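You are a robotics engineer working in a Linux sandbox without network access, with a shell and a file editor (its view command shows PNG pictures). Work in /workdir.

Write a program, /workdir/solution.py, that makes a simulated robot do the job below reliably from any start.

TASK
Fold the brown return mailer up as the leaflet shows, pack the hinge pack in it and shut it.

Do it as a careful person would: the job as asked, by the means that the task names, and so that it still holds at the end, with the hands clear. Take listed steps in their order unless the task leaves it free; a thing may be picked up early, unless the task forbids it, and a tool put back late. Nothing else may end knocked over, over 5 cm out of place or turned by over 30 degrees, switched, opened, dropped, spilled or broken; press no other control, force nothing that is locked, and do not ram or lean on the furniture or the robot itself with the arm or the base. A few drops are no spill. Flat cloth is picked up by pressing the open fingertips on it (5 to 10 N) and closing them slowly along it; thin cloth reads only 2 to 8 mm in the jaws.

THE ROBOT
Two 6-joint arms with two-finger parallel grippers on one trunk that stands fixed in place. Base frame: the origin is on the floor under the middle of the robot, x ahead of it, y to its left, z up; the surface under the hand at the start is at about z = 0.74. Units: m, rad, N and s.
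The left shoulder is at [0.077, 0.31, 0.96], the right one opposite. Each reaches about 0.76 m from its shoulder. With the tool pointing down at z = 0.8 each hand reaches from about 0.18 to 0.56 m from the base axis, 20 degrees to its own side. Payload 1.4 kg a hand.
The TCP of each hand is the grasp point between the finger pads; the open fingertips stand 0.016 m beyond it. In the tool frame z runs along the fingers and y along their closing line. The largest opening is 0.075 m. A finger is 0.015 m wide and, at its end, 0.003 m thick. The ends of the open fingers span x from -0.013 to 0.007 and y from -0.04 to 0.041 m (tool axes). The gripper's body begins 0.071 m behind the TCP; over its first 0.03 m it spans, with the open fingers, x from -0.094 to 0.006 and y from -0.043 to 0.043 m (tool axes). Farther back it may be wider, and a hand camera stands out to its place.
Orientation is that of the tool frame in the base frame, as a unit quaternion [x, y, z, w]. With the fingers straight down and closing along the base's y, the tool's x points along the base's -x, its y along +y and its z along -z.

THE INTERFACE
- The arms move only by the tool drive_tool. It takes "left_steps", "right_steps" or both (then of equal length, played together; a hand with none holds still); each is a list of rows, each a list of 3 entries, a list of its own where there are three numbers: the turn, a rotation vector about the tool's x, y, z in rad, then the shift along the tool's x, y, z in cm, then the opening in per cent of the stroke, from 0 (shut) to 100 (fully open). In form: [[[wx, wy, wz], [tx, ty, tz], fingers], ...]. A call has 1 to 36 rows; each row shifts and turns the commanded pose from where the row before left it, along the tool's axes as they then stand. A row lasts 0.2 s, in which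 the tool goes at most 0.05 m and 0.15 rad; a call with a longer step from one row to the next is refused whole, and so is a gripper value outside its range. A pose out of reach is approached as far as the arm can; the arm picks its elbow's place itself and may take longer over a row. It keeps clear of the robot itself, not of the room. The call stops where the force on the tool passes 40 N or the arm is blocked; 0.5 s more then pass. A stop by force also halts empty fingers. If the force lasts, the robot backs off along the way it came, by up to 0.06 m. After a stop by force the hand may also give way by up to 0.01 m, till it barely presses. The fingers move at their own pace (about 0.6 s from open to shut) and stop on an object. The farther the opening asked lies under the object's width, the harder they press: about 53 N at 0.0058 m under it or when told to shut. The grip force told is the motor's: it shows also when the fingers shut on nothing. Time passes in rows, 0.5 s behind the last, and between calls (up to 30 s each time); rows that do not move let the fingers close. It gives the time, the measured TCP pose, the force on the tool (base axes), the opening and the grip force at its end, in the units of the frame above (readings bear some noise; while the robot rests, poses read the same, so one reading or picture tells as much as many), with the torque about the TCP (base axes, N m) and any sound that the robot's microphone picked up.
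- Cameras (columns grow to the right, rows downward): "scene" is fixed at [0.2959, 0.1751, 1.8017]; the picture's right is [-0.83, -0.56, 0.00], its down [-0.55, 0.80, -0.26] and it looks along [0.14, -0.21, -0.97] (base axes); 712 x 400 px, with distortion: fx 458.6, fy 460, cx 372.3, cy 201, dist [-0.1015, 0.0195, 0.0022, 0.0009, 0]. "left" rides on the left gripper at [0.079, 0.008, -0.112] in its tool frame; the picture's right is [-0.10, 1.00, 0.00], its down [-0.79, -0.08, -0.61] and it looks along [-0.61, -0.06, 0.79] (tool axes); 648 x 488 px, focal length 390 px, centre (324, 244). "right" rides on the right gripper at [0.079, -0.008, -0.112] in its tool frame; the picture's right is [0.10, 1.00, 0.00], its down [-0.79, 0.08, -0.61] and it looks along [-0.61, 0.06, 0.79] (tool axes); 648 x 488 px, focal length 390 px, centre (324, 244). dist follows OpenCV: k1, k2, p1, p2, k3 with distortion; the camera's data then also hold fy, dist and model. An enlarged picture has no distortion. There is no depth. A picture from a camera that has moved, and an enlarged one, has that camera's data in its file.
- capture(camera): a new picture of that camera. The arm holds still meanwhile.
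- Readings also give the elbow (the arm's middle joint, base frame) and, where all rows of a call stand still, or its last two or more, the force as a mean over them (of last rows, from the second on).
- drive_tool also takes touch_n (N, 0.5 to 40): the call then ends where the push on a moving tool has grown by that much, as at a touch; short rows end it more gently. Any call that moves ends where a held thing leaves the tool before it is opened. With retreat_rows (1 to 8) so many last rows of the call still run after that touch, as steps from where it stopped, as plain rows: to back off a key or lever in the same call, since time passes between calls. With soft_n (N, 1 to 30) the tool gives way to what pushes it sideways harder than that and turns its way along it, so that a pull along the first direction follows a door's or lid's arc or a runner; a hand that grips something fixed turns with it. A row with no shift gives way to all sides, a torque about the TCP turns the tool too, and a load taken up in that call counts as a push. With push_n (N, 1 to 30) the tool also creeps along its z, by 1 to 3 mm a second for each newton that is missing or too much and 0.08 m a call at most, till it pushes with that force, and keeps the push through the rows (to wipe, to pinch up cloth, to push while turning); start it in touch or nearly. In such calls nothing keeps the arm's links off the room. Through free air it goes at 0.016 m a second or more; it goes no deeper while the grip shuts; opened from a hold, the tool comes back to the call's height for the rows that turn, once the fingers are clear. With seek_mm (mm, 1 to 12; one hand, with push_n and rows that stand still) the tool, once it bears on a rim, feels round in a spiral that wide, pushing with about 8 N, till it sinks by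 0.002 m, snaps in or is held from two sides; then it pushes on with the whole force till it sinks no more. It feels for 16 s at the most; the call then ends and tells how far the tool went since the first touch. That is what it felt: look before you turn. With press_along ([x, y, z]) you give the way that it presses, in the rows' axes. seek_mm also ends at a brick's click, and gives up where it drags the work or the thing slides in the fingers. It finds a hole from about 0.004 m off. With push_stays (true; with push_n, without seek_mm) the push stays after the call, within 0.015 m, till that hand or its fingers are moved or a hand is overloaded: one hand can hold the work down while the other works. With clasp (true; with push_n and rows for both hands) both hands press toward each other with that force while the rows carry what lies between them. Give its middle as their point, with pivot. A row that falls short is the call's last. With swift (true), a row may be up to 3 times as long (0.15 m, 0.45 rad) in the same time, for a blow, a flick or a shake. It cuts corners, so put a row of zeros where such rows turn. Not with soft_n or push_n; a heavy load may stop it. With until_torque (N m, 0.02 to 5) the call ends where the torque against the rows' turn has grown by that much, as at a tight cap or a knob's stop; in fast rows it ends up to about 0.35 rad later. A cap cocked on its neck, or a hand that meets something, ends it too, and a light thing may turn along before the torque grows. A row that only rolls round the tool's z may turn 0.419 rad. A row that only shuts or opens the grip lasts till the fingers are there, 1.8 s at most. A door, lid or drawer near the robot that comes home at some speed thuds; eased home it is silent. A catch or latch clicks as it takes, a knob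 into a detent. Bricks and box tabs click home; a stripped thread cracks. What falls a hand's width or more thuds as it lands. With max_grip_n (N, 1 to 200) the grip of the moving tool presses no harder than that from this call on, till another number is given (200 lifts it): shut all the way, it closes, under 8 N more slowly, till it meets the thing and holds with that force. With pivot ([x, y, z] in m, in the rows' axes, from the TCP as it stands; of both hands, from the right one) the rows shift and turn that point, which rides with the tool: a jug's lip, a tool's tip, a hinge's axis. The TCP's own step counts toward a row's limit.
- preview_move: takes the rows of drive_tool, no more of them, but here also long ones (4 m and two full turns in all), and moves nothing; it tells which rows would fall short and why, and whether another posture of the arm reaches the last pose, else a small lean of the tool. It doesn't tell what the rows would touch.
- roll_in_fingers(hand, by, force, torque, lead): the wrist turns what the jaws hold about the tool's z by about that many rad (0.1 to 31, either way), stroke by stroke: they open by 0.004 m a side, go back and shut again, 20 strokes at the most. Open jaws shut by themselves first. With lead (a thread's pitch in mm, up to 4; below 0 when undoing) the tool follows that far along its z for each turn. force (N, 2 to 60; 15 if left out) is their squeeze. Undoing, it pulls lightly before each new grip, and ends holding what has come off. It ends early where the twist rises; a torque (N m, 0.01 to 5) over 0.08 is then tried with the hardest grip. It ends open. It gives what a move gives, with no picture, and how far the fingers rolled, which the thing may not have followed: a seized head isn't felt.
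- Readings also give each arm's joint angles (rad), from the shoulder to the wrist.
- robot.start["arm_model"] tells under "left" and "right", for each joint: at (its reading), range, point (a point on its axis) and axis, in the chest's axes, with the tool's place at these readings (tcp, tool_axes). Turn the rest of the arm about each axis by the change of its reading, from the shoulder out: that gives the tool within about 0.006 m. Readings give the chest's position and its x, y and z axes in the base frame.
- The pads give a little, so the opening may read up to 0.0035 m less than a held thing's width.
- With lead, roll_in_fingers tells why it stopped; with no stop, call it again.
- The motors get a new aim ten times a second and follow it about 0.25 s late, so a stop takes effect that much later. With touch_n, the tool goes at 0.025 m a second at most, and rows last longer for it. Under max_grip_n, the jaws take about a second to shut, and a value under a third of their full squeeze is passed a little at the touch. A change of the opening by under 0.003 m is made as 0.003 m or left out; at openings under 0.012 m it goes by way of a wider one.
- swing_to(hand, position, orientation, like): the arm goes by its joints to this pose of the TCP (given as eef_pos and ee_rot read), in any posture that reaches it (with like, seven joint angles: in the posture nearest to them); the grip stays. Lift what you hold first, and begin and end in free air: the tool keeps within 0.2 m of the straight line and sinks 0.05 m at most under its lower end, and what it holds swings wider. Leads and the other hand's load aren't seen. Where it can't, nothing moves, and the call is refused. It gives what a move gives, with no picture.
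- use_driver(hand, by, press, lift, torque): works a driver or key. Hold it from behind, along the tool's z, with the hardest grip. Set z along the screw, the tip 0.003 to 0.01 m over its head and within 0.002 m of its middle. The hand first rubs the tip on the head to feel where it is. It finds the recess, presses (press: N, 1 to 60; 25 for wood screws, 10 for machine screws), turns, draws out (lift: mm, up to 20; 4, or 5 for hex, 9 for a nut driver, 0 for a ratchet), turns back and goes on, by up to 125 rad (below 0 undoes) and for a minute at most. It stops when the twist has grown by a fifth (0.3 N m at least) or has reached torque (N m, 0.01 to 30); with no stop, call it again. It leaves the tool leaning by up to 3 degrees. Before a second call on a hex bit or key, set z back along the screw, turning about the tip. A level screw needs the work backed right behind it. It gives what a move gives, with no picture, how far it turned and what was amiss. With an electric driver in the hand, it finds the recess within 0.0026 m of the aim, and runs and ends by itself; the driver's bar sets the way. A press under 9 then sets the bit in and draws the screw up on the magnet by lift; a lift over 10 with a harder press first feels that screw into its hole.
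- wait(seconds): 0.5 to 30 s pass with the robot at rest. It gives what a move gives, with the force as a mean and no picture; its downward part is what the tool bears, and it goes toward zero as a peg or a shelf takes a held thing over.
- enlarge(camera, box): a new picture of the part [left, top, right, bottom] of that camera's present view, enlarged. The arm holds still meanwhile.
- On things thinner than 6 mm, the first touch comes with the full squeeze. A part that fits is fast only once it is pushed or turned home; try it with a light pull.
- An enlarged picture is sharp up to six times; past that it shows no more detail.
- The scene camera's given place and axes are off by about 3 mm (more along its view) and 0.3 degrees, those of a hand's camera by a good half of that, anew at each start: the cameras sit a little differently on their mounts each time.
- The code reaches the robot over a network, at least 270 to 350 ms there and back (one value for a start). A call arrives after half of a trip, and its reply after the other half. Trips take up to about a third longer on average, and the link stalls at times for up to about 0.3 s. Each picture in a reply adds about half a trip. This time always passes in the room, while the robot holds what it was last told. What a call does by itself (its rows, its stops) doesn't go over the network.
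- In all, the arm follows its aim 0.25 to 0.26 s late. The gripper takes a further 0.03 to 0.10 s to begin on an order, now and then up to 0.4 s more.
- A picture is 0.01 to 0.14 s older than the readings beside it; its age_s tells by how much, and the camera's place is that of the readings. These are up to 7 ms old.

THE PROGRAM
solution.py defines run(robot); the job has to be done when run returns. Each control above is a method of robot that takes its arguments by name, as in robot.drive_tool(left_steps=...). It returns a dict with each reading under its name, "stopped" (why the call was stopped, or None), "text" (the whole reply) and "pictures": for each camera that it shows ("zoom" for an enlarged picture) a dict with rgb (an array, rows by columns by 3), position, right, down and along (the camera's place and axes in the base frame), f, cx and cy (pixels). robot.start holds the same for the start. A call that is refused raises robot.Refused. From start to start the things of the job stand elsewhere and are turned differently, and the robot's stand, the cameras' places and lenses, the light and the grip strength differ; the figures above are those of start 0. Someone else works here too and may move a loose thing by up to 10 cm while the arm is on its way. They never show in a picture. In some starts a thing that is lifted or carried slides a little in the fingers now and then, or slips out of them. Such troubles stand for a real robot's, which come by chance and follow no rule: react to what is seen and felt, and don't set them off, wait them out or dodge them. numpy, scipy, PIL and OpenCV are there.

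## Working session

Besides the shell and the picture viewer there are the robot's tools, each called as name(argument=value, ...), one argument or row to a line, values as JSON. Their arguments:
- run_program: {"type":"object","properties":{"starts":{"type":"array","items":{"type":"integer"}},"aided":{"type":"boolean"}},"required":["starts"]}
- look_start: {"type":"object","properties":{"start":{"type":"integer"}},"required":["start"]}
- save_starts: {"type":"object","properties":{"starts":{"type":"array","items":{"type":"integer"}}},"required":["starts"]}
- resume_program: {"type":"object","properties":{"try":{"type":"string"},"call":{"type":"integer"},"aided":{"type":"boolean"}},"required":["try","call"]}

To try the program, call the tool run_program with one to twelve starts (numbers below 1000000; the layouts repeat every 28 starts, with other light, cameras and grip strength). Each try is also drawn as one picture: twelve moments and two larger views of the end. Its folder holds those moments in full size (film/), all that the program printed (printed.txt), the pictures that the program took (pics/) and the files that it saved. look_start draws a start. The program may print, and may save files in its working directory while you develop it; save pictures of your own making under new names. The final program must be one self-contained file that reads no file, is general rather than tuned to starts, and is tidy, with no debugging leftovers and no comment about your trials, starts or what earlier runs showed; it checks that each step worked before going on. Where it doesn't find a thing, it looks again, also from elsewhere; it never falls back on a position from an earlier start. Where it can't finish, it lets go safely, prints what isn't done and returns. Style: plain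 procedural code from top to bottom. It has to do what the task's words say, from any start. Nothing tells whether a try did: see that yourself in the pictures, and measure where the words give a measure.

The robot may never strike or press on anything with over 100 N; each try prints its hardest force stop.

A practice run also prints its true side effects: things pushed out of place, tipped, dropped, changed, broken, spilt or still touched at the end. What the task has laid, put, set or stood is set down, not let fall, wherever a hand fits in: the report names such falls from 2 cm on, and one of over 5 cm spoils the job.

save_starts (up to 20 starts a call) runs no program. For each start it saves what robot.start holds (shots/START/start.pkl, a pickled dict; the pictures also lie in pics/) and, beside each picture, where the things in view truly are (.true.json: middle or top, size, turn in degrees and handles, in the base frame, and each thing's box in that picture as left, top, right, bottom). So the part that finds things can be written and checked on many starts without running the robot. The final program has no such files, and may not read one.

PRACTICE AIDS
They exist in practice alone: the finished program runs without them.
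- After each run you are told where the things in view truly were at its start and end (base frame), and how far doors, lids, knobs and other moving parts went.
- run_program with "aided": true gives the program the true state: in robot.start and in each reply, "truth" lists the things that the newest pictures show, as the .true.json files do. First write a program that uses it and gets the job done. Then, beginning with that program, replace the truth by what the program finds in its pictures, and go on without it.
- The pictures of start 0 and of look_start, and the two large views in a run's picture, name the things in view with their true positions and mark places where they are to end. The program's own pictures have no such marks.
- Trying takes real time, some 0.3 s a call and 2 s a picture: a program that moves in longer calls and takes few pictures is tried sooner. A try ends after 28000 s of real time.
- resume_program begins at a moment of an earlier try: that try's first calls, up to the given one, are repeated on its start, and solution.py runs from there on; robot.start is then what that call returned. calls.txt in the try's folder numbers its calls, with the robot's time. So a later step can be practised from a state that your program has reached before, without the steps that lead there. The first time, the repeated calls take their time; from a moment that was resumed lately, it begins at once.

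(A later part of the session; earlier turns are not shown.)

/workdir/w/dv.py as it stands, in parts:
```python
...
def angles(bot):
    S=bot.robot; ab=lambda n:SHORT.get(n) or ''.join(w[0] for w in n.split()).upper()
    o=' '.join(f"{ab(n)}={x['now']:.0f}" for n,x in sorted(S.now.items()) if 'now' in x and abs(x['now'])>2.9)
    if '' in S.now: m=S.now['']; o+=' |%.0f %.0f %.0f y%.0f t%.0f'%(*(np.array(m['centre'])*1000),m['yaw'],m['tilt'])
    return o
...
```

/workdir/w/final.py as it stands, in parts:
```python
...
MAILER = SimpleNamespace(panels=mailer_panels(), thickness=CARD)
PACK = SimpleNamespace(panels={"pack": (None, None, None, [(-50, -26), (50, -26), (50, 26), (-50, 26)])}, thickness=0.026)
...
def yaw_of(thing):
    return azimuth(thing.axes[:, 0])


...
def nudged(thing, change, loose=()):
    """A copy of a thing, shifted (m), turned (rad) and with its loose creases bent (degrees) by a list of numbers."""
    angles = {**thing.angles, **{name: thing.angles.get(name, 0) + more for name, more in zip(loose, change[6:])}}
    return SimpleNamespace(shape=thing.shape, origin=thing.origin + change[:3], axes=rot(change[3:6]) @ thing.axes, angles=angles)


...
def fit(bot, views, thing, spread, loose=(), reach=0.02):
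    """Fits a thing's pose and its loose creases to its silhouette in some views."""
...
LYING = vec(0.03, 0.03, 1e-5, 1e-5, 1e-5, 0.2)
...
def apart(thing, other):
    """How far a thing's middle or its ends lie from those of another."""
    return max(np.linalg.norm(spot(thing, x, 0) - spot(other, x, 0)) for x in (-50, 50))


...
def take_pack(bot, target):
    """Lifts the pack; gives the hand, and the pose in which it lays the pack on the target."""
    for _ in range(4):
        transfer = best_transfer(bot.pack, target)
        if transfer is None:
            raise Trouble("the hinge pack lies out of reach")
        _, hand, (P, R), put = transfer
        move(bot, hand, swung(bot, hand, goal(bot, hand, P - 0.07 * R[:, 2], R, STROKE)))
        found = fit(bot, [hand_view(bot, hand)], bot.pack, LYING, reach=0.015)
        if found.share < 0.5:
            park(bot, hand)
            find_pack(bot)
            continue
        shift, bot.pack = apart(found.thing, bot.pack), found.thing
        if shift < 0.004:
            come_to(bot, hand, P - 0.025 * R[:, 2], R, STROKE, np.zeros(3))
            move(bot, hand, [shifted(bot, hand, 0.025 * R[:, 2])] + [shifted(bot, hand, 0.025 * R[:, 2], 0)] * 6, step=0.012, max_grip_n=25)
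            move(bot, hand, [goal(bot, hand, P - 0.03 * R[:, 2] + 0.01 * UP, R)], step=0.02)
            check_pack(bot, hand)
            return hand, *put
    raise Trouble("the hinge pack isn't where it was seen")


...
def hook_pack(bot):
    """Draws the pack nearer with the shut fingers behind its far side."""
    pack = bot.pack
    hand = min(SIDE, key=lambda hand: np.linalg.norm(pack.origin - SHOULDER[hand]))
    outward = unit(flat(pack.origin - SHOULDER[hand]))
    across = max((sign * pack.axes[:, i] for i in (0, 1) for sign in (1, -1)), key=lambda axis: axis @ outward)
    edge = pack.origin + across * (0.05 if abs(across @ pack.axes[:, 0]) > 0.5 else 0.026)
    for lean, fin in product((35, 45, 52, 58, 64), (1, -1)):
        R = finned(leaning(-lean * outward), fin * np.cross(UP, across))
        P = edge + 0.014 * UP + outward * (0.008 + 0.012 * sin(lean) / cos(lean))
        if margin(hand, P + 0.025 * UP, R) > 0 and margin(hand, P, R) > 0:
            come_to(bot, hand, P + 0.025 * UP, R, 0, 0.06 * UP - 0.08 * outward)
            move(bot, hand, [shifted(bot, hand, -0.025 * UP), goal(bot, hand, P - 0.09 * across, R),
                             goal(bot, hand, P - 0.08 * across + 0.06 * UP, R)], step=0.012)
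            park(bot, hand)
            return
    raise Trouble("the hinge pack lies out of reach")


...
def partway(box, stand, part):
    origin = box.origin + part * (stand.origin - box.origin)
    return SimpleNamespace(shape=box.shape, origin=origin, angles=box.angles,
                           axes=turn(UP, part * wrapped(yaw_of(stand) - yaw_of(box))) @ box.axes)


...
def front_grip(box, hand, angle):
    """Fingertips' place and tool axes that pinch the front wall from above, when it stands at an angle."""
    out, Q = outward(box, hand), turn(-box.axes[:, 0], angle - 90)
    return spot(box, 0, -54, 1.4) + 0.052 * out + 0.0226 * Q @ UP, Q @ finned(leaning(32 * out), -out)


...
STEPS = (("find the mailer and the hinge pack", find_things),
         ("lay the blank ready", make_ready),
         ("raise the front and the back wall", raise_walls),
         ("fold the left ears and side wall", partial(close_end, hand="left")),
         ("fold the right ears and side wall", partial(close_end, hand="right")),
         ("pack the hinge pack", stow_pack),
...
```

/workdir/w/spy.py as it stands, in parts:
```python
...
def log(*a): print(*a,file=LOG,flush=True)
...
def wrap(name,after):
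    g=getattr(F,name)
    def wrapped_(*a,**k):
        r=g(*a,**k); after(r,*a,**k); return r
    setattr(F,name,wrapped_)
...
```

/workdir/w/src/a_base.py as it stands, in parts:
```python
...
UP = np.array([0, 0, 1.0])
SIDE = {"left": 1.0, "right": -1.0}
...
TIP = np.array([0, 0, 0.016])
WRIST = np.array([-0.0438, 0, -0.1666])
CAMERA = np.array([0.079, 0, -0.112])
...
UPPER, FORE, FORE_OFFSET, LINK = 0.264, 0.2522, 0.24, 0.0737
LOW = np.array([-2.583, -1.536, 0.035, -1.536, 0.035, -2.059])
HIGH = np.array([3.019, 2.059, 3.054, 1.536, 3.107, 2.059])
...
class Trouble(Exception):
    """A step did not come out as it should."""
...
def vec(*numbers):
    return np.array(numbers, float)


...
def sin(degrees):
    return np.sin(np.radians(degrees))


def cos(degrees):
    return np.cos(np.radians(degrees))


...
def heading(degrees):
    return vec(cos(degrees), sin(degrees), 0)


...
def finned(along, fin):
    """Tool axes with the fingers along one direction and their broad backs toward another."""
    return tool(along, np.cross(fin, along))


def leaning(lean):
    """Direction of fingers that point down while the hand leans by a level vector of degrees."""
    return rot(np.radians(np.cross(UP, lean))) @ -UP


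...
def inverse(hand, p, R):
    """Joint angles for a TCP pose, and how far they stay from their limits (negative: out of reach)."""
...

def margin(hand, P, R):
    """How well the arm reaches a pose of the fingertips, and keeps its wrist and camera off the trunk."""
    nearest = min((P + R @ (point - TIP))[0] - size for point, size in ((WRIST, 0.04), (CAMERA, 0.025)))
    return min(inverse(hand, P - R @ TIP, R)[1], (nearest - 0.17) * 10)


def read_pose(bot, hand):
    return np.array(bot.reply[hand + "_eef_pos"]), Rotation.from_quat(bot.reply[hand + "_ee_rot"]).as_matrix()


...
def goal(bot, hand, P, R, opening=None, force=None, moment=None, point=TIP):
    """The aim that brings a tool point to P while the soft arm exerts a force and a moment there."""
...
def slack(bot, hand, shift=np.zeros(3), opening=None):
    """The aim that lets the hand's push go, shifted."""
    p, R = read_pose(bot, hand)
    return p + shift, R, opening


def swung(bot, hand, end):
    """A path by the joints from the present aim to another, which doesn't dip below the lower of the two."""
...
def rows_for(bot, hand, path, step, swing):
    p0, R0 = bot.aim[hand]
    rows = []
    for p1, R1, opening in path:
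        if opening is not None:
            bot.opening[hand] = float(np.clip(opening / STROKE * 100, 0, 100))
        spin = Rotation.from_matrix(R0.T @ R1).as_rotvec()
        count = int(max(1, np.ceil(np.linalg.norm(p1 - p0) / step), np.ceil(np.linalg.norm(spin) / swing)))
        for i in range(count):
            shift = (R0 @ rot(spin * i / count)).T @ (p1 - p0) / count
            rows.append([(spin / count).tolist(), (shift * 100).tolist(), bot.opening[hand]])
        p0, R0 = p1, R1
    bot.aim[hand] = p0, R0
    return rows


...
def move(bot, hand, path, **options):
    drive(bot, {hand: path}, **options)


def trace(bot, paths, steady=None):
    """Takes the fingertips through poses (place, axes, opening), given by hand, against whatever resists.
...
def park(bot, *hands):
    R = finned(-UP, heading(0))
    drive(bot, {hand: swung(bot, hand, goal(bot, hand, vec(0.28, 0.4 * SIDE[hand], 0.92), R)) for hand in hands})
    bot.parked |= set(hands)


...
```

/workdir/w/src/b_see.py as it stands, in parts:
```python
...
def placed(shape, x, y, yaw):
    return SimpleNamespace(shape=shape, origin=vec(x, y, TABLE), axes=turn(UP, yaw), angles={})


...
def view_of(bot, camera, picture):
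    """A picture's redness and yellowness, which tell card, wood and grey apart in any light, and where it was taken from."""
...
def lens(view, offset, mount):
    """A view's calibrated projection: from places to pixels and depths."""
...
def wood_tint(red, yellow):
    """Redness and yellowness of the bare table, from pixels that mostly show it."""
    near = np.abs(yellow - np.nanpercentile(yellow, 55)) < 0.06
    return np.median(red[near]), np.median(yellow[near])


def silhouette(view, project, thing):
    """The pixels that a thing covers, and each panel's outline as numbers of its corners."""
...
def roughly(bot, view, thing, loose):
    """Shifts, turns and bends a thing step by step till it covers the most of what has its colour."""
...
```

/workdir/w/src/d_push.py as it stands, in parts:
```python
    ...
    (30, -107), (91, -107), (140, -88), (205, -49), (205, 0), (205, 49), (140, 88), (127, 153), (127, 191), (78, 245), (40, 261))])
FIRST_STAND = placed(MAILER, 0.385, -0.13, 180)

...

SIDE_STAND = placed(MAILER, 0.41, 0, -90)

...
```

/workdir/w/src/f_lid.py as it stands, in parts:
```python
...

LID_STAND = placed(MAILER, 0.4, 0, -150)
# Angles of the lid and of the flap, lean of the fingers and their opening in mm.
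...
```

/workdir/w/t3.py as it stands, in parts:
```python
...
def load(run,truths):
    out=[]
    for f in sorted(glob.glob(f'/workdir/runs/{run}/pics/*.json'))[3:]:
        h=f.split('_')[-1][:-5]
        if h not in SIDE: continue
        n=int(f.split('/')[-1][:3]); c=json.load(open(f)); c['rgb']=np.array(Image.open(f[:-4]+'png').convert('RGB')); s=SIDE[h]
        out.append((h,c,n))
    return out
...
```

run_program(
  starts=[24,25],
  aided=true,
)

```text
start 24: the program ran to its end; ended at 222 s after 91 calls; force stops 0; side effects: none; picture: runs/063_start24/film.png
truly, at the start (base frame, m): brown return mailer middle [0.449, -0.07, 0.741], turned 175.0 degrees; hinge pack middle [0.574, 0.25, 0.753], turned -89.0 degrees; brown return mailer inside top [0.448, -0.074, 0.743], turned 175.0 degrees; brown return mailer right back ear middle [0.328, -0.138, 0.741], turned to 0.0 degrees (shut 90.0, open 0.0); brown return mailer right lid wing middle [0.333, -0.221, 0.741], turned to 0.0 degrees (shut 90.0, open 0.0); brown return mailer right wall top middle [0.3, -0.056, 0.741], turned to 0.0 degrees (shut 90.0, open 0.0); brown return mailer right outer wall middle [0.329, -0.059, 0.741], turned to -0.0 degrees (shut 90.0, open 0.0); brown return mailer right inner wall middle [0.27, -0.053, 0.741], turned to 0.0 degrees (shut 90.0, open 0.0); brown return mailer back wall middle [0.441, -0.151, 0.741], turned to -0.0 degrees (shut 90.0, open 0.0); brown return mailer lid middle [0.434, -0.229, 0.741], turned to -0.0 degrees (shut 90.0, open 0.0); brown return mailer right front ear middle [0.343, 0.019, 0.741], turned to -0.0 degrees (shut 90.0, open 0.0); brown return mailer tuck flap middle [0.427, -0.304, 0.741], turned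 to -0.0 degrees (shut 90.0, open 0.0); brown return mailer front wall middle [0.456, 0.01, 0.741], turned to 0.0 degrees (shut 90.0, open 0.0); brown return mailer left lid wing middle [0.534, -0.24, 0.741], turned to 0.0 degrees (shut 90.0, open 0.0); brown return mailer left back ear middle [0.554, -0.16, 0.741], turned to 0.0 degrees (shut 90.0, open 0.0); brown return mailer left outer wall middle [0.568, -0.082, 0.741], turned to -0.0 degrees (shut 90.0, open 0.0)
truly, at the end (base frame, m): brown return mailer middle [0.389, -0.119, 0.742], turned -180.0 degrees; hinge pack middle [0.574, 0.25, 0.753], turned -89.0 degrees; brown return mailer inside top [0.389, -0.123, 0.743], turned -180.0 degrees; brown return mailer tuck flap middle [0.391, -0.354, 0.742], turned to 0.0 degrees (shut 90.0, open 0.0); brown return mailer right lid wing middle [0.289, -0.28, 0.742], turned to 0.0 degrees (shut 90.0, open 0.0); brown return mailer lid middle [0.39, -0.279, 0.742], turned to 0.0 degrees (shut 90.0, open 0.0); brown return mailer right back ear middle [0.276, -0.199, 0.742], turned to 0.0 degrees (shut 90.0, open 0.0); brown return mailer back wall middle [0.39, -0.2, 0.741], turned to 0.0 degrees (shut 90.0, open 0.0); brown return mailer left lid wing middle [0.491, -0.279, 0.742], turned to 0.0 degrees (shut 90.0, open 0.0); brown return mailer right outer wall middle [0.269, -0.12, 0.742], turned to 0.0 degrees (shut 90.0, open 0.0); brown return mailer right wall top middle [0.239, -0.12, 0.742], turned to 0.0 degrees (shut 90.0, open 0.0); brown return mailer right inner wall middle [0.21, -0.121, 0.742], turned to -0.0 degrees (shut 90.0, open 0.0); brown return mailer left back ear middle [0.503, -0.198, 0.742], turned to 0.0 degrees (shut 90.0, open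 0.0); brown return mailer right front ear middle [0.275, -0.041, 0.742], turned to 0.0 degrees (shut 90.0, open 0.0); brown return mailer left outer wall middle [0.509, -0.118, 0.742], turned to 0.0 degrees (shut 90.0, open 0.0); seat cover middle [0.612, -0.619, 0.798], its own corners [[0.482, -0.736, 0.799], [0.73, -0.741, 0.799], [0.737, -0.509, 0.799], [0.489, -0.504, 0.799]], 100% lying open
truly, parts that move: brown return mailer right back ear turns from 90 (shut) to 0 (open) degrees: 0 at the start, 0 to 0 on the way, 0 at the end; brown return mailer right lid wing turns from 90 (shut) to 0 (open) degrees: 0 at the start, 0 to 0 on the way, 0 at the end; brown return mailer right wall top turns from 90 (shut) to 0 (open) degrees: 0 at the start, 0 to 0 on the way, 0 at the end; brown return mailer right outer wall turns from 90 (shut) to 0 (open) degrees: -0 at the start, -0 to -0 on the way, 0 at the end; brown return mailer right inner wall turns from 90 (shut) to 0 (open) degrees: 0 at the start, 0 to 0 on the way, -0 at the end; brown return mailer back wall turns from 90 (shut) to 0 (open) degrees: -0 at the start, -0 to -0 on the way, 0 at the end; brown return mailer lid turns from 90 (shut) to 0 (open) degrees: -0 at the start, -0 to -0 on the way, 0 at the end; brown return mailer right front ear turns from 90 (shut) to 0 (open) degrees: -0 at the start, -0 to -0 on the way, 0 at the end
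TROUBLE 2 the right hand can't reach [0.44 0.   0.79]

start 25: the program ran to its end; ended at 108 s after 43 calls; force stops 0; side effects: none; picture: runs/063_start25/film.png
truly, at the start (base frame, m): brown return mailer middle [0.463, -0.245, 0.741], turned -78.0 degrees; hinge pack middle [0.691, 0.018, 0.753], turned -89.0 degrees; brown return mailer inside top [0.467, -0.244, 0.743], turned -78.0 degrees; brown return mailer front wall middle [0.384, -0.261, 0.741], turned to 0.0 degrees (shut 90.0, open 0.0); brown return mailer left front ear middle [0.362, -0.15, 0.741], turned to -0.0 degrees (shut 90.0, open 0.0); brown return mailer right front ear middle [0.409, -0.372, 0.741], turned to -0.0 degrees (shut 90.0, open 0.0); brown return mailer left outer wall middle [0.439, -0.127, 0.741], turned to -0.0 degrees (shut 90.0, open 0.0); brown return mailer right outer wall middle [0.487, -0.362, 0.741], turned to -0.0 degrees (shut 90.0, open 0.0); brown return mailer left wall top middle [0.432, -0.098, 0.741], turned to 0.0 degrees (shut 90.0, open 0.0); brown return mailer right wall top middle [0.494, -0.392, 0.741], turned to 0.0 degrees (shut 90.0, open 0.0); brown return mailer left inner wall middle [0.426, -0.069, 0.741], turned to 0.0 degrees (shut 90.0, open 0.0); brown return mailer back wall middle [0.542, -0.228, 0.741], turned to -0.0 degrees (shut 90.0, open 0.0); brown return mailer right inner wall middle [0.499, -0.42, 0.741], turned to 0.0 degrees (shut 90.0, open 0.0); brown return mailer left back ear middle [0.517, -0.118, 0.741], turned to 0.0 degrees (shut 90.0, open 0.0); brown return mailer right back ear middle [0.564, -0.34, 0.741], turned to 0.0 degrees (shut 90.0, open 0.0); brown return mailer lid middle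 [0.619, -0.212, 0.741], turned to -0.0 degrees (shut 90.0, open 0.0)
truly, at the end (base frame, m): brown return mailer middle [0.463, -0.245, 0.741], turned -78.0 degrees; hinge pack middle [0.693, 0.017, 0.753], turned -91.0 degrees; brown return mailer inside top [0.467, -0.244, 0.743], turned -78.0 degrees; brown return mailer left lid wing middle [0.6, -0.113, 0.741], turned to 0.0 degrees (shut 90.0, open 0.0); brown return mailer tuck flap middle [0.693, -0.197, 0.741], turned to -0.0 degrees (shut 90.0, open 0.0); brown return mailer right front ear middle [0.409, -0.372, 0.741], turned to -0.0 degrees (shut 90.0, open 0.0); brown return mailer lid middle [0.619, -0.212, 0.741], turned to -0.0 degrees (shut 90.0, open 0.0); brown return mailer left back ear middle [0.517, -0.118, 0.741], turned to 0.0 degrees (shut 90.0, open 0.0); brown return mailer front wall middle [0.384, -0.261, 0.741], turned to 0.0 degrees (shut 90.0, open 0.0); brown return mailer right outer wall middle [0.487, -0.362, 0.741], turned to -0.0 degrees (shut 90.0, open 0.0); brown return mailer right wall top middle [0.494, -0.392, 0.741], turned to 0.0 degrees (shut 90.0, open 0.0); brown return mailer right inner wall middle [0.499, -0.42, 0.741], turned to 0.0 degrees (shut 90.0, open 0.0); brown return mailer back wall middle [0.542, -0.228, 0.741], turned to -0.0 degrees (shut 90.0, open 0.0); brown return mailer left inner wall middle [0.426, -0.069, 0.741], turned to 0.0 degrees (shut 90.0, open 0.0); brown return mailer left wall top middle [0.432, -0.098, 0.741], turned to 0.0 degrees (shut 90.0, open 0.0); brown return mailer left front ear middle [0.362, -0.15, 0.741], turned to -0.0 degrees (shut 90.0, open 0.0)
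truly, parts that move: brown return mailer front wall turns from 90 (shut) to 0 (open) degrees: 0 at the start, 0 to 0 on the way, 0 at the end; brown return mailer left front ear turns from 90 (shut) to 0 (open) degrees: -0 at the start, -0 to -0 on the way, -0 at the end; brown return mailer right front ear turns from 90 (shut) to 0 (open) degrees: -0 at the start, -0 to -0 on the way, -0 at the end; brown return mailer left outer wall turns from 90 (shut) to 0 (open) degrees: -0 at the start, -0 to -0 on the way, -0 at the end; brown return mailer right outer wall turns from 90 (shut) to 0 (open) degrees: -0 at the start, -0 to -0 on the way, -0 at the end; brown return mailer left wall top turns from 90 (shut) to 0 (open) degrees: 0 at the start, 0 to 0 on the way, 0 at the end; brown return mailer right wall top turns from 90 (shut) to 0 (open) degrees: 0 at the start, 0 to 0 on the way, 0 at the end; brown return mailer left inner wall turns from 90 (shut) to 0 (open) degrees: 0 at the start, 0 to 0 on the way, 0 at the end
TROUBLE 1 a move was cut short
```

```bash
cd /workdir; w/G "063*" "CAL|GAUGE|TROUB|!!|hook" 260; w/G "063*24" "slide_blank" 80 | grep -v -E "park|discover|look|locate" | head -12; grep -B3 "TROUB" runs/063_start25/log.txt | cut -c1-400
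```

```text
# 063_start24
  GAUGE at 453 -70 y174 err 3.8 0.5 y-0.5
  CAL 13 at 453 -70 y174 err 0.0 0.0 y0.0 (-4 8 2 -15 -7 -16 -2 1 2 3 -8 1) (1 1 4 -23 6 11 -3 1 0 -3 -5 0) (-0 -0 2 -0 -1 0) (0 -1 -1 1 -1 0) (3 -1 1 -2 -4 1)
  GAUGE at 393 -119 y-180 err 3.9 -0.4 y0.2
  CAL 15 at 393 -119 y-180 err 0.0 0.0 y0.0 (-2 9 1 -16 -8 -12 -2 1 1 5 -11 0) (1 0 5 -23 6 12 -4 1 -0 -4 -5 0) (-0 -0 2 0 -1 0) (1 -1 -1 2 -2 0) (3 -1 2 -3 -4 2)
== TROUBLE raise the front and the back wall : the right hand can't reach [0.44 0.   0.79] @ raise_walls catch_front raise_edge <lambda> goal
# 063_start25
  GAUGE at 466 -248 y-79 err 2.8 -2.7 y-0.7
  CAL 13 at 466 -248 y-79 err 0.0 0.0 y0.0 (0 -0 3 -26 3 23 -7 2 0 3 -7 -0) (-7 4 5 7 -14 -17 7 1 0 -3 -7 -1) (0 -0 0 -2 -0 -0) (2 -0 -1 0 0 -0) (0 -1 2 -2 -1 -2)
[39] come_to l(-195 318 28) f(202 348 -55) c11 g0  |463 -245 741 y-78 t0
[43] hook_pack l(-187 333 65) f(-29502838724338 -51103822334723 6000859479721) c6 g0  |463 -245 741 y-78 t0 !! left hand out of reach, approached as far as the arm can: row 3 (row 3: the arm is stretched; short by 0.008 m and 0.0 rad)
== TROUBLE lay the blank ready : a move was cut short @ make_ready set_pack_aside hook_pack move drive
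# 063_start24
[40] slide_blank l(-71 -126 17) f(-10 3 -1) c5 g0  |449 -70 741 y175 t0
[41] slide_blank l(-71 -126 1) f(-7 2 -1) c3 g0  |449 -70 741 y175 t0
[42] slide_blank l(-68 -55 1) f(11 -4 -3) c14 g0  |435 -119 742 y168 t0
[43] slide_blank l(-67 -56 54) f(-59 28 11) c4 g0  |435 -119 742 y168 t0
[47] slide_blank r(-161 -77 16) f(-34 -18 0) c13 g0  |435 -119 742 y168 t0
[48] slide_blank r(-161 -77 1) f(-37 -20 -2) c3 g0  |435 -119 742 y168 t0
[49] slide_blank r(-83 -104 0) f(5 2 -0) c3 g0  |392 -118 742 y180 t0
[50] slide_blank r(-81 -101 53) f(-2 -2 2) c5 g0  |389 -119 742 y-180 t0
[41] trace<settle l(-190 326 51) f(374 645 -81) c3 g0  |463 -245 741 y-78 t0 P691,18,753,y-89,t0
[42] trace<settle l(-190 325 50) f(381 659 -82) c3 g0  |463 -245 741 y-78 t0 P691,18,753,y-89,t0
[43] hook_pack<set_pack_aside l(-187 333 65) f(-29502838724338 -51103822334723 6000859479721) c6 g0  |463 -245 741 y-78 t0 P693,17,753,y-90,t0 !! left hand out of reach, approached as far as the arm can: row 3 (row 3: the arm is stretched; short by 0.008 m and 0.0 rad)
== TROUBLE lay the blank ready : a move was cut short @ make_ready set_pack_aside hook_pack move drive
```

```bash
cd /workdir/w; python3 - <<'E'
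s=open('src/a_base.py').read()
s=s.replace("LOW = np.array([-2.583, -1.536, 0.035,","LOW = np.array([-2.583, -1.536, 0.33,")
open('src/a_base.py','w').write(s)
s=open('src/d_push.py').read()
i=s.index("    edge = pack.origin + across"); j=s.index("    raise Trouble(\"the hinge pack lies out of reach\")\n\n\ndef out_of")
s=s[:i]+'''    along = pack.axes[:, 0] * np.sign(pack.axes[:, 0] @ outward)
    edge = pack.origin + (0.05 * across if abs(across @ along) > 0.5 else 0.026 * across - 0.022 * along)
    for lean, fin in product((35, 45, 52, 58, 64), (1, -1)):
        R = finned(leaning(-lean * outward), fin * np.cross(UP, across))
        P = edge + 0.015 * UP + outward * (0.006 + 0.011 * sin(lean) / cos(lean))
        if min(margin(hand, P + height * UP, R) for height in (0, 0.035)) > 0.04:
            at = lambda back, height: goal(bot, hand, P - back * across + height * UP, R, 0)
            move(bot, hand, swung(bot, hand, at(0.1, 0.07)) + [at(0, 0.035)], step=0.03)
            with suppress(Trouble):
                trace(bot, {hand: [(P + height * UP, R, 0) for height in (0.024, 0.012, 0)]})
                move(bot, hand, [at(0.1, 0.002)], step=0.012)
            move(bot, hand, [slack(bot, hand, 0.05 * UP)])
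            park(bot, hand)
            return
'''+s[j:]
open('src/d_push.py','w').write(s)
E
./mk; cat > dry.py <<'E'
import final as F, inspect, collections, copy
from final import *
REC=None
GEN={'<lambda>','<listcomp>','<dictcomp>','<genexpr>','goal','goal2','come_to','settle','trace','pinch','drive','move'}
def who():
    fr=inspect.currentframe().f_back; n=[]
    while fr:
        if fr.f_code.co_filename.endswith('final.py') and fr.f_code.co_name not in GEN: n.append(fr.f_code.co_name)
        fr=fr.f_back
    return n
def drive2(bot,paths,step=0,swing=0,**o):
    bot.parked-=set(paths); n=who()
    for h,path in paths.items():
        for p,R,op in path:
            near=min((p+R@pt)[0]-sz for pt,sz in ((WRIST,.04),(CAMERA,.025)))
            key=(n[0],h[0],'plate'); REC[key]=min(REC.get(key,(9,))[0],near-0.168),''
        bot.aim[h]=path[-1][:2]; bot.reply[h+'_eef_pos']=path[-1][0]; bot.reply[h+'_ee_rot']=Rotation.from_matrix(path[-1][1]).as_quat()
    if 'seat_tabs' in n: bot.clicks=2
def goal2(bot,hand,P,R,opening=None,force=None,moment=None,point=TIP):
    q,room=inverse(hand,P-R@point,R); n=who(); key=(n[0] if n[0] not in('scoop','beneath','bend_front') else n[1],hand[0],'J')
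    j=np.r_[q-LOW,HIGH-q].argmin()
    if room<REC.get(key,(9,))[0]: REC[key]=room,'%sJ%d'%('-+'[j//6],j%6+1)
    return (P-R@point,R,opening)
def gap2(bot,h):
    n=who(); return 0.003 if 'check_card' in n else 0.052 if 'check_pack' in n else 0.01 if 'hold_by_side' in n else 0.06
def carry2(bot,hand,stand,lift=0.008):
    a=bot.aim[hand]; box=bot.box
    for t in np.linspace(0,1,4):
        st=partway(box,stand,t); Q=st.axes@box.axes.T; goal2(bot,hand,st.origin+Q@(a[0]-box.origin),Q@a[1],point=0*UP)
    CARRY(bot,hand,stand,lift)
CARRY=F.carry
def look2(bot,*l):
    if bot.box.angles.get('lid',0)==90 or 'back' not in l or 1: return bot.box
def bring2(bot,stand,*l):
    box=bot.box
    if apart(box,stand)>0.03:
        room=lambda hand,part:min(margin(hand,*front_grip(partway(box,stand,t),hand,box.angles['front'])) for t in np.linspace(0,part,4))
        h=max(SIDE,key=lambda h:room(h,1)); REC[('bring%.0f'%yaw_of(stand),h[0],'J')]=room(h,1),''
    bot.box=partway(box,nudged(stand,bot.d),1); return bot.box
F.drive=drive2;F.goal=goal2;F.gap=gap2;F.look=look2;F.wait=lambda *a:0;F.bring_to=bring2;F.settle=lambda *a:0
F.slide_blank=lambda bot:0
def dry(d=np.zeros(6),steps=(2,3,4,6,7,8,9),rec=None):
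    global REC; REC={} if rec is None else rec
    bot=SimpleNamespace(reply={},clicks=0,parked=set(),aim={},offset=dict.fromkeys(SIDE,np.zeros(12)),d=d)
    for h in SIDE: bot.aim[h]=(vec(.28,.4*SIDE[h],.94),finned(-UP,heading(0)))
    F.park(bot,*SIDE); bot.box=nudged(F.FIRST_STAND,d)
    F.carry=lambda bot,h,stand,lift=0:carry2(bot,h,nudged(stand,d*0.5))
    if steps[0]>2: bot.box=nudged(F.SIDE_STAND,d); bot.box.angles=dict(front=62,back=72)
    for i in steps: F.STEPS[i][1](bot)
    return REC
def spread(steps,dx=0.01,dy=0.01,da=3):
    rec={}
    for a,b,c in product((-1,1),repeat=3): dry(vec(a*dx,b*dy,0,0,0,np.radians(c*da)),steps,rec)
    return rec
def show(r,lim=0.1): return ' '.join(f'{k[0]}.{k[1]}{"#" if k[2]=="plate" else ""}={v[0]:.3f}{v[1]}' for k,v in r.items() if v[0]<(lim if k[2]=='J' else 0.012))
if __name__=='__main__':
    print('nominal',show(dry())); print('spread',show(spread((2,3,4,6,7,8,9)),0.03))
E
python3 dry.py
```

```text
nominal park.l#=0.008 park.r#=0.008 raise_walls.l=0.056+J6 withdraw.r#=-0.021 fold_ear.l#=0.001 fold_ear.r#=0.001
spread park.l#=0.008 park.r#=0.008 raise_edge.r=-0.090-J3 raise_walls.l=0.003+J6 carry.l#=0.009 withdraw.r#=-0.032 withdraw.l#=0.010 fold_ear.l#=-0.019 fold_ear.r#=-0.019
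```

```bash
cd /workdir/w; cat > t5.py <<'E'
from dry import *
for x,y,a in ((.385,-.13,180),(.385,-.15,180),(.385,-.17,180),(.38,-.16,175),(.38,-.16,185)):
    F.FIRST_STAND=placed(MAILER,x,y,a); print(x,y,a,show({k:v for k,v in spread((2,),.01,.02).items() if k[0] in('raise_edge','catch_front','slip_under')},0.15))
F.FIRST_STAND=placed(MAILER,.385,-.16,180)
for x,y,a in ((.39,-.01,165),(.39,-.01,170),(.40,-.02,168)):
    F.BACK_STAND=placed(MAILER,x,y,a); print(x,y,a,show(spread((2,)),0.15))
for x in (.41,.42,.43):
    F.SIDE_STAND=placed(MAILER,x,0,-90); print(x,show(spread((3,4,6,7)),0.15))
for x,y,a in ((.4,0,-150),(.42,0,-150),(.42,0,-145),(.43,0,-150)):
    F.LID_STAND=placed(MAILER,x,y,a); print(x,y,a,show(spread((8,9)),0.2))
E
python3 t5.py | sed 's/park.l#=0.008 park.r#=0.008//'
```

```text
0.385 -0.13 180 raise_edge.r=-0.090-J3
0.385 -0.15 180 raise_edge.r=0.033+J4
0.385 -0.17 180 raise_edge.r=0.144+J4
0.38 -0.16 175 raise_edge.r=0.088+J4
0.38 -0.16 185 raise_edge.l#=-0.010 slip_under.l#=-0.001 catch_front.l#=0.004
0.39 -0.01 165  raise_edge.r=0.144+J4 raise_walls.l=0.003+J6 carry.l#=0.009 raised.l=0.061+J4 withdraw.l#=0.010
0.39 -0.01 170  raise_edge.r=0.144+J4 raise_walls.l=0.003+J6 carry.l#=0.009 raised.l=-0.003+J4 withdraw.l#=0.010
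0.4 -0.02 168  raise_edge.r=0.144+J4 raise_walls.l=0.003+J6 raised.l=-0.191+J4 withdraw.l#=0.010
0.41  fold_ear.l=0.108+J3 fold_ear.l#=-0.019 fold_ear.r=0.108+J3 fold_ear.r#=-0.019
0.42  fold_ear.l=0.036-J3 fold_ear.l#=-0.009 fold_ear.r=0.036-J3 fold_ear.r#=-0.009
0.43  fold_ear.l=-0.090-J3 fold_ear.l#=0.001 fold_ear.r=-0.090-J3 fold_ear.r#=0.001
0.4 0 -150  bring-150.r=-0.048 twisted.r=0.137-J4 withdraw.r#=-0.032
0.42 0 -150  bring-150.r=0.152 twisted.r=0.169-J4 withdraw.r#=-0.012
0.42 0 -145  bring-145.r=0.169 twisted.r=0.135-J4 withdraw.r#=-0.013 shut_lid.r=0.006-J3
0.43 0 -150  twisted.r=0.187-J4 withdraw.r#=-0.002 shut_lid.r=0.180+J4
```

```bash
cd /workdir/w; python3 - <<'E'
s=open('src/a_base.py').read()
i=s.index("def margin("); j=s.index("def read_pose")
s=s[:i]+'''def off_trunk(p, R):
    """How far the wrist and the camera keep from the robot's front."""
    return min((p + R @ point)[0] - size for point, size in ((WRIST, 0.04), (CAMERA, 0.025))) - 0.166


def margin(hand, P, R):
    """How well the arm reaches a pose of the fingertips."""
    return min(inverse(hand, P - R @ TIP, R)[1], off_trunk(P - R @ TIP, R) * 10)


'''+s[j:]
s=s.replace('''    for p1, R1, opening in path:
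''','''    for p1, R1, opening in path:
        p1 = p1 + vec(max(0, -off_trunk(p1, R1)), 0, 0)
''')
open('src/a_base.py','w').write(s)
E
sed -i 's/FIRST_STAND = placed(MAILER, 0.385, -0.13, 180)/FIRST_STAND = placed(MAILER, 0.385, -0.165, 180)/; s/SIDE_STAND = placed(MAILER, 0.41, 0, -90)/SIDE_STAND = placed(MAILER, 0.413, 0, -90)/' src/d_push.py; sed -i 's/LID_STAND = placed(MAILER, 0.4, 0, -150)/LID_STAND = placed(MAILER, 0.423, 0, -150)/' src/f_lid.py; ./sol "'063_start24',2"
```

```text
(no output)
```

```bash
cd /workdir; grep "== STEP" runs/063_start24/log.txt; wc -l runs/063_start24/calls.txt
```

```text
== STEP 0 find the mailer and the hinge pack after call 0
== STEP 1 lay the blank ready after call 35
== STEP 2 raise the front and the back wall after call 89
91 runs/063_start24/calls.txt
```

resume_program(
  try="063_start24",
  call=89,
  aided=true,
)

```text
start 24: the program ran to its end; ended at 567 s after 173 calls; force stops 0; side effects: mailer left side is still touched; mailer left inner is still touched; picture: runs/064_start24/film.png
truly, at the start (base frame, m): brown return mailer middle [0.449, -0.07, 0.741], turned 175.0 degrees; hinge pack middle [0.574, 0.25, 0.753], turned -89.0 degrees; brown return mailer inside top [0.448, -0.074, 0.743], turned 175.0 degrees; brown return mailer right back ear middle [0.328, -0.138, 0.741], turned to 0.0 degrees (shut 90.0, open 0.0); brown return mailer right lid wing middle [0.333, -0.221, 0.741], turned to 0.0 degrees (shut 90.0, open 0.0); brown return mailer right wall top middle [0.3, -0.056, 0.741], turned to 0.0 degrees (shut 90.0, open 0.0); brown return mailer right outer wall middle [0.329, -0.059, 0.741], turned to -0.0 degrees (shut 90.0, open 0.0); brown return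 mailer right inner wall middle [0.27, -0.053, 0.741], turned to 0.0 degrees (shut 90.0, open 0.0); brown return mailer back wall middle [0.441, -0.151, 0.741], turned to -0.0 degrees (shut 90.0, open 0.0); brown return mailer lid middle [0.434, -0.229, 0.741], turned to -0.0 degrees (shut 90.0, open 0.0); brown return mailer right front ear middle [0.343, 0.019, 0.741], turned to -0.0 degrees (shut 90.0, open 0.0); brown return mailer tuck flap middle [0.427, -0.304, 0.741], turned to -0.0 degrees (shut 90.0, open 0.0); brown return mailer front wall middle [0.456, 0.01, 0.741], turned to 0.0 degrees (shut 90.0, open 0.0); brown return mailer left lid wing middle [0.534, -0.24, 0.741], turned to 0.0 degrees (shut 90.0, open 0.0); brown return mailer left back ear middle [0.554, -0.16, 0.741], turned to 0.0 degrees (shut 90.0, open 0.0); brown return mailer left outer wall middle [0.568, -0.082, 0.741], turned to -0.0 degrees (shut 90.0, open 0.0)
truly, at the end (base frame, m): brown return mailer middle [0.406, -0.009, 0.742], turned -91.0 degrees; hinge pack middle [0.574, 0.25, 0.753], turned -89.0 degrees; brown return mailer left front ear middle [0.376, 0.082, 0.767], turned to 89.6 degrees (shut 90.0, open 0.0); brown return mailer left inner wall middle [0.407, 0.078, 0.77], turned to 100.0 degrees (shut 90.0, open 0.0); brown return mailer left outer wall middle [0.407, 0.085, 0.768], turned to 90.1 degrees (shut 90.0, open 0.0); brown return mailer left wall top middle [0.407, 0.081, 0.795], turned to 80.5 degrees (shut 90.0, open 0.0); brown return mailer front wall middle [0.351, -0.008, 0.768], turned to 88.8 degrees (shut 90.0, open 0.0); brown return mailer left lid wing middle [0.464, 0.092, 0.848], turned to 1.2 degrees (shut 90.0, open 0.0); brown return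 mailer back wall middle [0.461, -0.01, 0.768], turned to 87.9 degrees (shut 90.0, open 0.0); brown return mailer lid middle [0.463, -0.01, 0.847], turned to 0.8 degrees (shut 90.0, open 0.0); brown return mailer tuck flap middle [0.464, -0.01, 0.922], turned to -0.0 degrees (shut 90.0, open 0.0); brown return mailer right front ear middle [0.35, -0.121, 0.767], turned to 0.0 degrees (shut 90.0, open 0.0); brown return mailer right outer wall middle [0.404, -0.129, 0.742], turned to 0.5 degrees (shut 90.0, open 0.0); brown return mailer right back ear middle [0.462, -0.123, 0.767], turned to -7.4 degrees (shut 90.0, open 0.0); brown return mailer right lid wing middle [0.461, -0.111, 0.848], turned to 1.1 degrees (shut 90.0, open 0.0); brown return mailer right wall top middle [0.403, -0.159, 0.742], turned to -0.0 degrees (shut 90.0, open 0.0)
truly, parts that move: brown return mailer right back ear turns from 90 (shut) to 0 (open) degrees: 0 at the start, -19.5 to 1.3 on the way, -7.4 at the end; brown return mailer right lid wing turns from 90 (shut) to 0 (open) degrees: 0 at the start, 0 to 1.4 on the way, 1.1 at the end; brown return mailer right wall top turns from 90 (shut) to 0 (open) degrees: 0 at the start, 0 to 0 on the way, -0 at the end; brown return mailer right outer wall turns from 90 (shut) to 0 (open) degrees: -0 at the start, -0 to 1.4 on the way, 0.5 at the end; brown return mailer right inner wall turns from 90 (shut) to 0 (open) degrees: 0 at the start, 0 to 0 on the way, -0 at the end; brown return mailer back wall turns from 90 (shut) to 0 (open) degrees: -0 at the start, -0 to 144.8 on the way, 87.9 at the end; brown return mailer lid turns from 90 (shut) to 0 (open) degrees: -0 at the start, -0.4 to 3.6 on the way, 0.8 at the end; brown return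 mailer right front ear turns from 90 (shut) to 0 (open) degrees: -0 at the start, -0 to -0 on the way, 0 at the end
TROUBLE 4 what is seen doesn't match the expected shape
```

```bash
cd /workdir; w/G "064*" "SEEN|==|!!" 200; w/G "064*" "." 200 | tail -16; ls runs/064_start24/pics | tail -8
```

```text
# 064_start24
== STEP 2 raise the front and the back wall after call 89
  SEEN at 393 -119 y-180 err -0.1 0.7 y-0.0 sh0.91 n192 // 
  SEEN at 385 -153 y178 err -0.3 1.2 y-0.6 sh0.94 n195 // 
  SEEN at 385 -153 y178 err -0.3 1.1 y-0.5 sh0.96 n199 // 
  SEEN at 391 -17 y167 err 1.3 -0.9 y-0.8 sh0.97 n174 // 
  SEEN at 385 -30 y167 err -0.4 -1.1 y-0.4 sh0.87 n160 back=48 // B=46 F=26 
  SEEN at 383 -38 y167 err -0.3 -0.3 y-0.1 sh0.71 n96 back=86 // B=85 F=40 LBE=-8 RBE=-8 
== STEP 3 fold the left ears and side wall after call 160
  SEEN at 412 -7 y-116 err 0.6 -0.0 y-0.2 sh0.98 n177 back=71 front=64 // F=63 RBE=-8 
  SEEN at 414 -3 y-90 err 1.3 0.6 y-0.5 sh0.99 n182 back=72 front=63 // LBE=-8 RBE=-8 
  SEEN at 415 -3 y-90 err 1.4 -0.3 y-0.5 sh0.87 n121 back=72 front=85 // B=71 LBE=-8 RBE=-8 
[247] seat_tabs l(-91 -14 11) f(14 10 -16) c16 g13 r(57 -61 22) f(-2 4 -13) c13 g2 B=86 LIW=100 LWT=80 RBE=-7 |406 -6 741 y-91 t0 !! heard: click, click
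== STEP 4 fold the right ears and side wall after call 253
  SEEN at 408 -7 y-91 err -1.2 0.6 y0.1 sh0.91 n137 back=88 lid=1 // LIW=99 LWT=80 RBE=-7 
== TROUBLE fold the right ears and side wall : what is seen doesn't match the expected shape @ close_end look wrapped_ locate
[250] park l(-404 -136 177) f(2 -1 2) c3 g38 r(57 -61 22) f(-2 3 -13) c13 g2 LIW=99 LWT=80 RBE=-7 |406 -7 742 y-91 t0
[251] let_go r(56 -62 23) f(-0 1 -0) c1 g27 LIW=99 LWT=80 RBE=-7 |406 -7 741 y-91 t0
[252] withdraw r(87 -65 72) f(1 3 1) c3 g27 LIW=99 LWT=80 RBE=-7 |406 -7 741 y-91 t0
[253] park r(397 -133 178) f(2 1 2) c1 g27 LIW=99 LWT=80 RBE=-7 |406 -7 741 y-91 t0
== STEP 4 fold the right ears and side wall after call 253
[254] locate enlarge scene
  SEEN at 408 -7 y-91 err -1.2 0.6 y0.1 sh0.91 n137 back=88 lid=1 // LIW=99 LWT=80 RBE=-7 
[255] come_to l(-90 -10 18) f(5 7 -2) c6 g34 LIW=99 LWT=80 RBE=-7 |406 -7 741 y-91 t0
[256] trace l(-88 -8 14) f(3 6 -1) c6 g34 LIW=99 LWT=80 RBE=-7 |406 -7 741 y-91 t0
[257] trace l(-90 -7 15) f(1 3 -1) c2 g34 LIW=99 LWT=80 RBE=-7 |406 -7 741 y-91 t0
[258] hold_by_side l(-90 -9 13) f(-4 -3 -11) c13 g8 LIW=100 LWT=80 RBE=-7 |406 -9 742 y-91 t0
[259] locate enlarge scene
[260] hand_views l(-91 -9 13) f(-3 -3 -11) c14 g8 r(100 -77 243) f(3 -2 -2) c6 g0 LIW=100 LWT=80 |406 -9 742 y-91 t0
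[261] hand_views capture right
[262] park l(-91 -9 13) f(-2 -2 -11) c13 g8 r(395 -123 181) f(1 1 0) c2 g0 LIW=100 LWT=80 RBE=-7 |406 -9 742 y-91 t0
== TROUBLE fold the right ears and side wall : what is seen doesn't match the expected shape @ close_end look wrapped_ locate
212_zoom.json
212_zoom.png
296_zoom.json
296_zoom.png
301_zoom.json
301_zoom.png
303_right.json
303_right.png
```

```bash
cd /workdir/w; cat >> spy.py <<'E'
def overlay(bot,views,r):
    ims=[]
    for v,e in zip(views,r.edges):
        im=np.ascontiguousarray(v.rgb[...,::-1]); pr=lens(v,bot.offset,bot.mount); m=silhouette(v,pr,r.thing)[0]
        cv2.drawContours(im,cv2.findContours(m,cv2.RETR_LIST,cv2.CHAIN_APPROX_NONE)[0],-1,(0,255,0))
        for p in e.pixels: cv2.circle(im,tuple(int(x) for x in p),1,(0,0,255),-1)
        ims.append(cv2.resize(im,None,fx=480/im.shape[0],fy=480/im.shape[0],interpolation=cv2.INTER_AREA))
    return np.hstack(ims)
wrap('view_of',lambda r,bot,cam,pic:setattr(r,'rgb',pic['rgb']))
def keep(r,bot,views,thing,spread,loose=(),reach=0):
    if spread[2]<1e-3 and hasattr(bot,'robot'):
        n=bot.robot.n; cv2.imwrite(f'fit_{n}.jpg',overlay(bot,views,r))
        if thing.shape is MAILER and (r.share<0.7 or r.doubt[:2].max()>0.0008): log('  weak fit sh%.2f n%d'%(r.share,len(r.agreeing)),np.round(r.doubt[:2]*1000,1))
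wrap('fit',keep)
E
cat > off.py <<'E'
import os; os.chdir('/tmp')
from spy import *; import json,glob
from PIL import Image
def state(run,step):
    bot=pickle.loads(pickle.load(open(f'/workdir/runs/{run}/state.pkl','rb'))[step][1]); bot.box.shape=MAILER; bot.pack.shape=PACK; return bot
def pic(bot,run,name):
    f=f'/workdir/runs/{run}/pics/{name}'; c=json.load(open(f+'.json')); c['rgb']=np.array(Image.open(f+'.png').convert('RGB')); h=name.split('_')[1]
    if h in SIDE:
        s=SIDE[h]; ref=json.load(open(f'/workdir/start0/pics/000_{h}.json')); A=lambda c:np.stack([c['right'],c['down'],c['along']],1)
        q0={'left':[-0.001,1.0,0.008,0.002],'right':[0,1,.002,.001]}[h]; p0={'left':[0.2722,0.4488,0.9879],'right':[0.2916,-0.1626,0.9923]}[h]; R0=Rotation.from_quat(q0).as_matrix()
        R=A(c)@(R0.T@A(ref)).T; p=np.array(c['position'])-R@R0.T@(np.array(ref['position'])-p0)
        bot.reply={h+'_eef_pos':p,h+'_ee_rot':Rotation.from_matrix(R).as_quat()}
    return F.view_of(bot,h if h in SIDE else 'scene',c)
E
cat > t6.py <<'E'
from off import *
bot=state('064_start24',4); vs=[pic(bot,'064_start24',n) for n in ('301_zoom','303_right')]; loose=('back','front')
t=roughly(bot,vs[0],bot.box,loose); print(t.origin,yaw_of(t),t.angles)
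for k in (1,2):
    r=F.fit(bot,vs[:k],t,np.r_[LYING,10,10],loose,0.012); print(r.share,len(r.agreeing),r.doubt,r.thing.origin)
cv2.imwrite('/workdir/w/m.png',overlay(bot,vs,r))
E
python3 t6.py
```

```text
[ 0.41090542 -0.01056971  0.74      ] -92.10841170313982 {'front': np.float64(82.0), 'back': np.float64(90.0), 'left back ear': 90, 'left front ear': 90, 'left outer': 90, 'left top': 90, 'left inner': 90}
0.8958333333333334 86 [1.41685719e-03 1.10572503e-03 9.99999827e-06 9.99999828e-06
 9.99999990e-06 6.50631110e-03 4.85345159e-01 1.85799556e+00] [ 0.41090812 -0.00942334  0.74      ]
0.9207920792079208 93 [1.16495146e-03 1.02550475e-03 9.99992457e-06 9.99999762e-06
 9.99999979e-06 5.39700168e-03 4.21065922e-01 1.68088361e+00] [ 0.40983689 -0.00914531  0.74000001]
```

View /workdir/w/m.png

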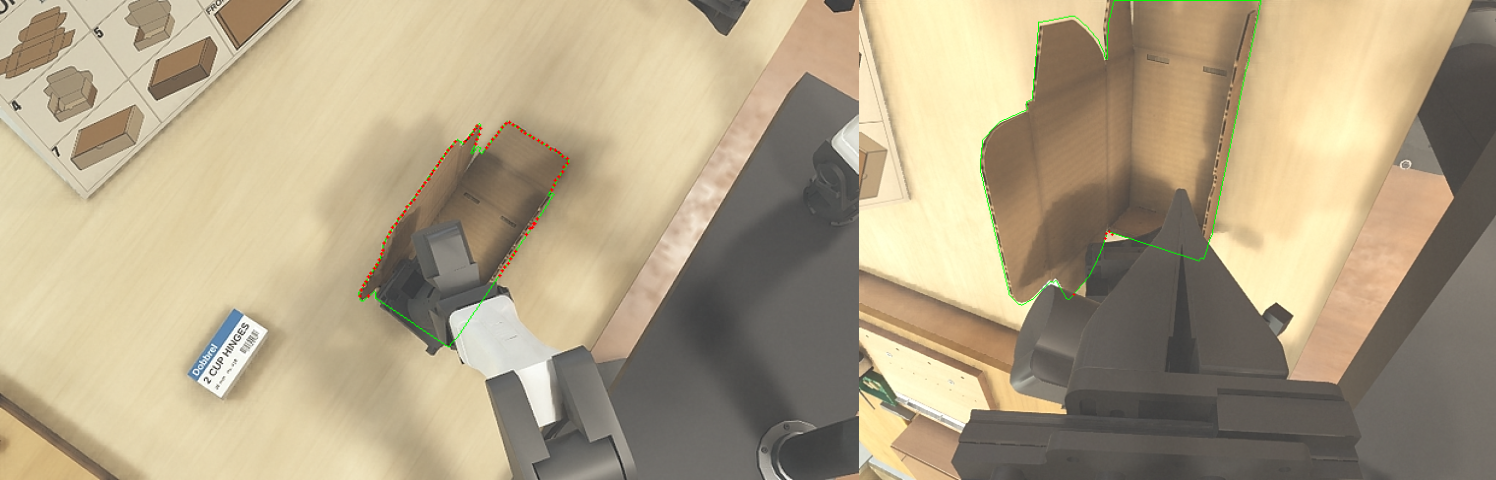

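```bash
cd /workdir/w; cat > t6.py <<'E'
from off import *
bot=state('064_start24',4); vs=[pic(bot,'064_start24',n) for n in ('301_zoom','303_right')]; loose=('back','front')
t=roughly(bot,vs[0],bot.box,loose); r=F.fit(bot,vs,t,np.r_[LYING,10,10],loose,0.012)
for v in vs:
    m=silhouette(v,lens(v,bot.offset,bot.mount),r.thing)[0]; away=cv2.distanceTransform(1-m,cv2.DIST_L2,3); ar=(away>6)&(away<70); tr,ty=wood_tint(v.red[ar],v.yellow[ar]); print('tint',round(tr,3),round(ty,3))
    R=cv2.blur(v.rgb[...,0],(3,3)); ng=v.yellow>ty-0.12
    for name,sel in (('table',ar&ng),('card',(cv2.erode(m,np.ones((7,7)))>0)&ng)):
        print(name,[(lo,int(k.sum()),round(float(np.median(v.red[k])),3),round(float(np.median(v.yellow[k])),2)) for lo in (40,80,120,160,200,230,245,253) for k in [sel&(R>=lo)&(R<lo+(40 if lo<200 else 30 if lo==200 else 8))] if k.sum()>30])
E
python3 t6.py
```

```text
tint 0.085 0.291
table [(120, 688, 0.109, 0.32), (160, 18839, 0.089, 0.3), (200, 25268, 0.081, 0.29), (230, 686, 0.071, 0.27)]
card [(40, 37, 0.091, 0.19), (80, 4055, 0.128, 0.29), (120, 4631, 0.155, 0.37), (160, 218, 0.162, 0.43)]
tint 0.043 0.267
table [(80, 1220, 0.074, 0.16), (120, 1221, 0.174, 0.39), (160, 2373, 0.259, 0.58), (200, 5878, 0.135, 0.4), (230, 4077, 0.139, 0.41), (245, 5514, 0.131, 0.4), (253, 23745, 0.039, 0.26)]
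card [(80, 9789, 0.157, 0.33), (120, 24751, 0.197, 0.44), (160, 17914, 0.2, 0.49), (200, 2828, 0.19, 0.51)]
```

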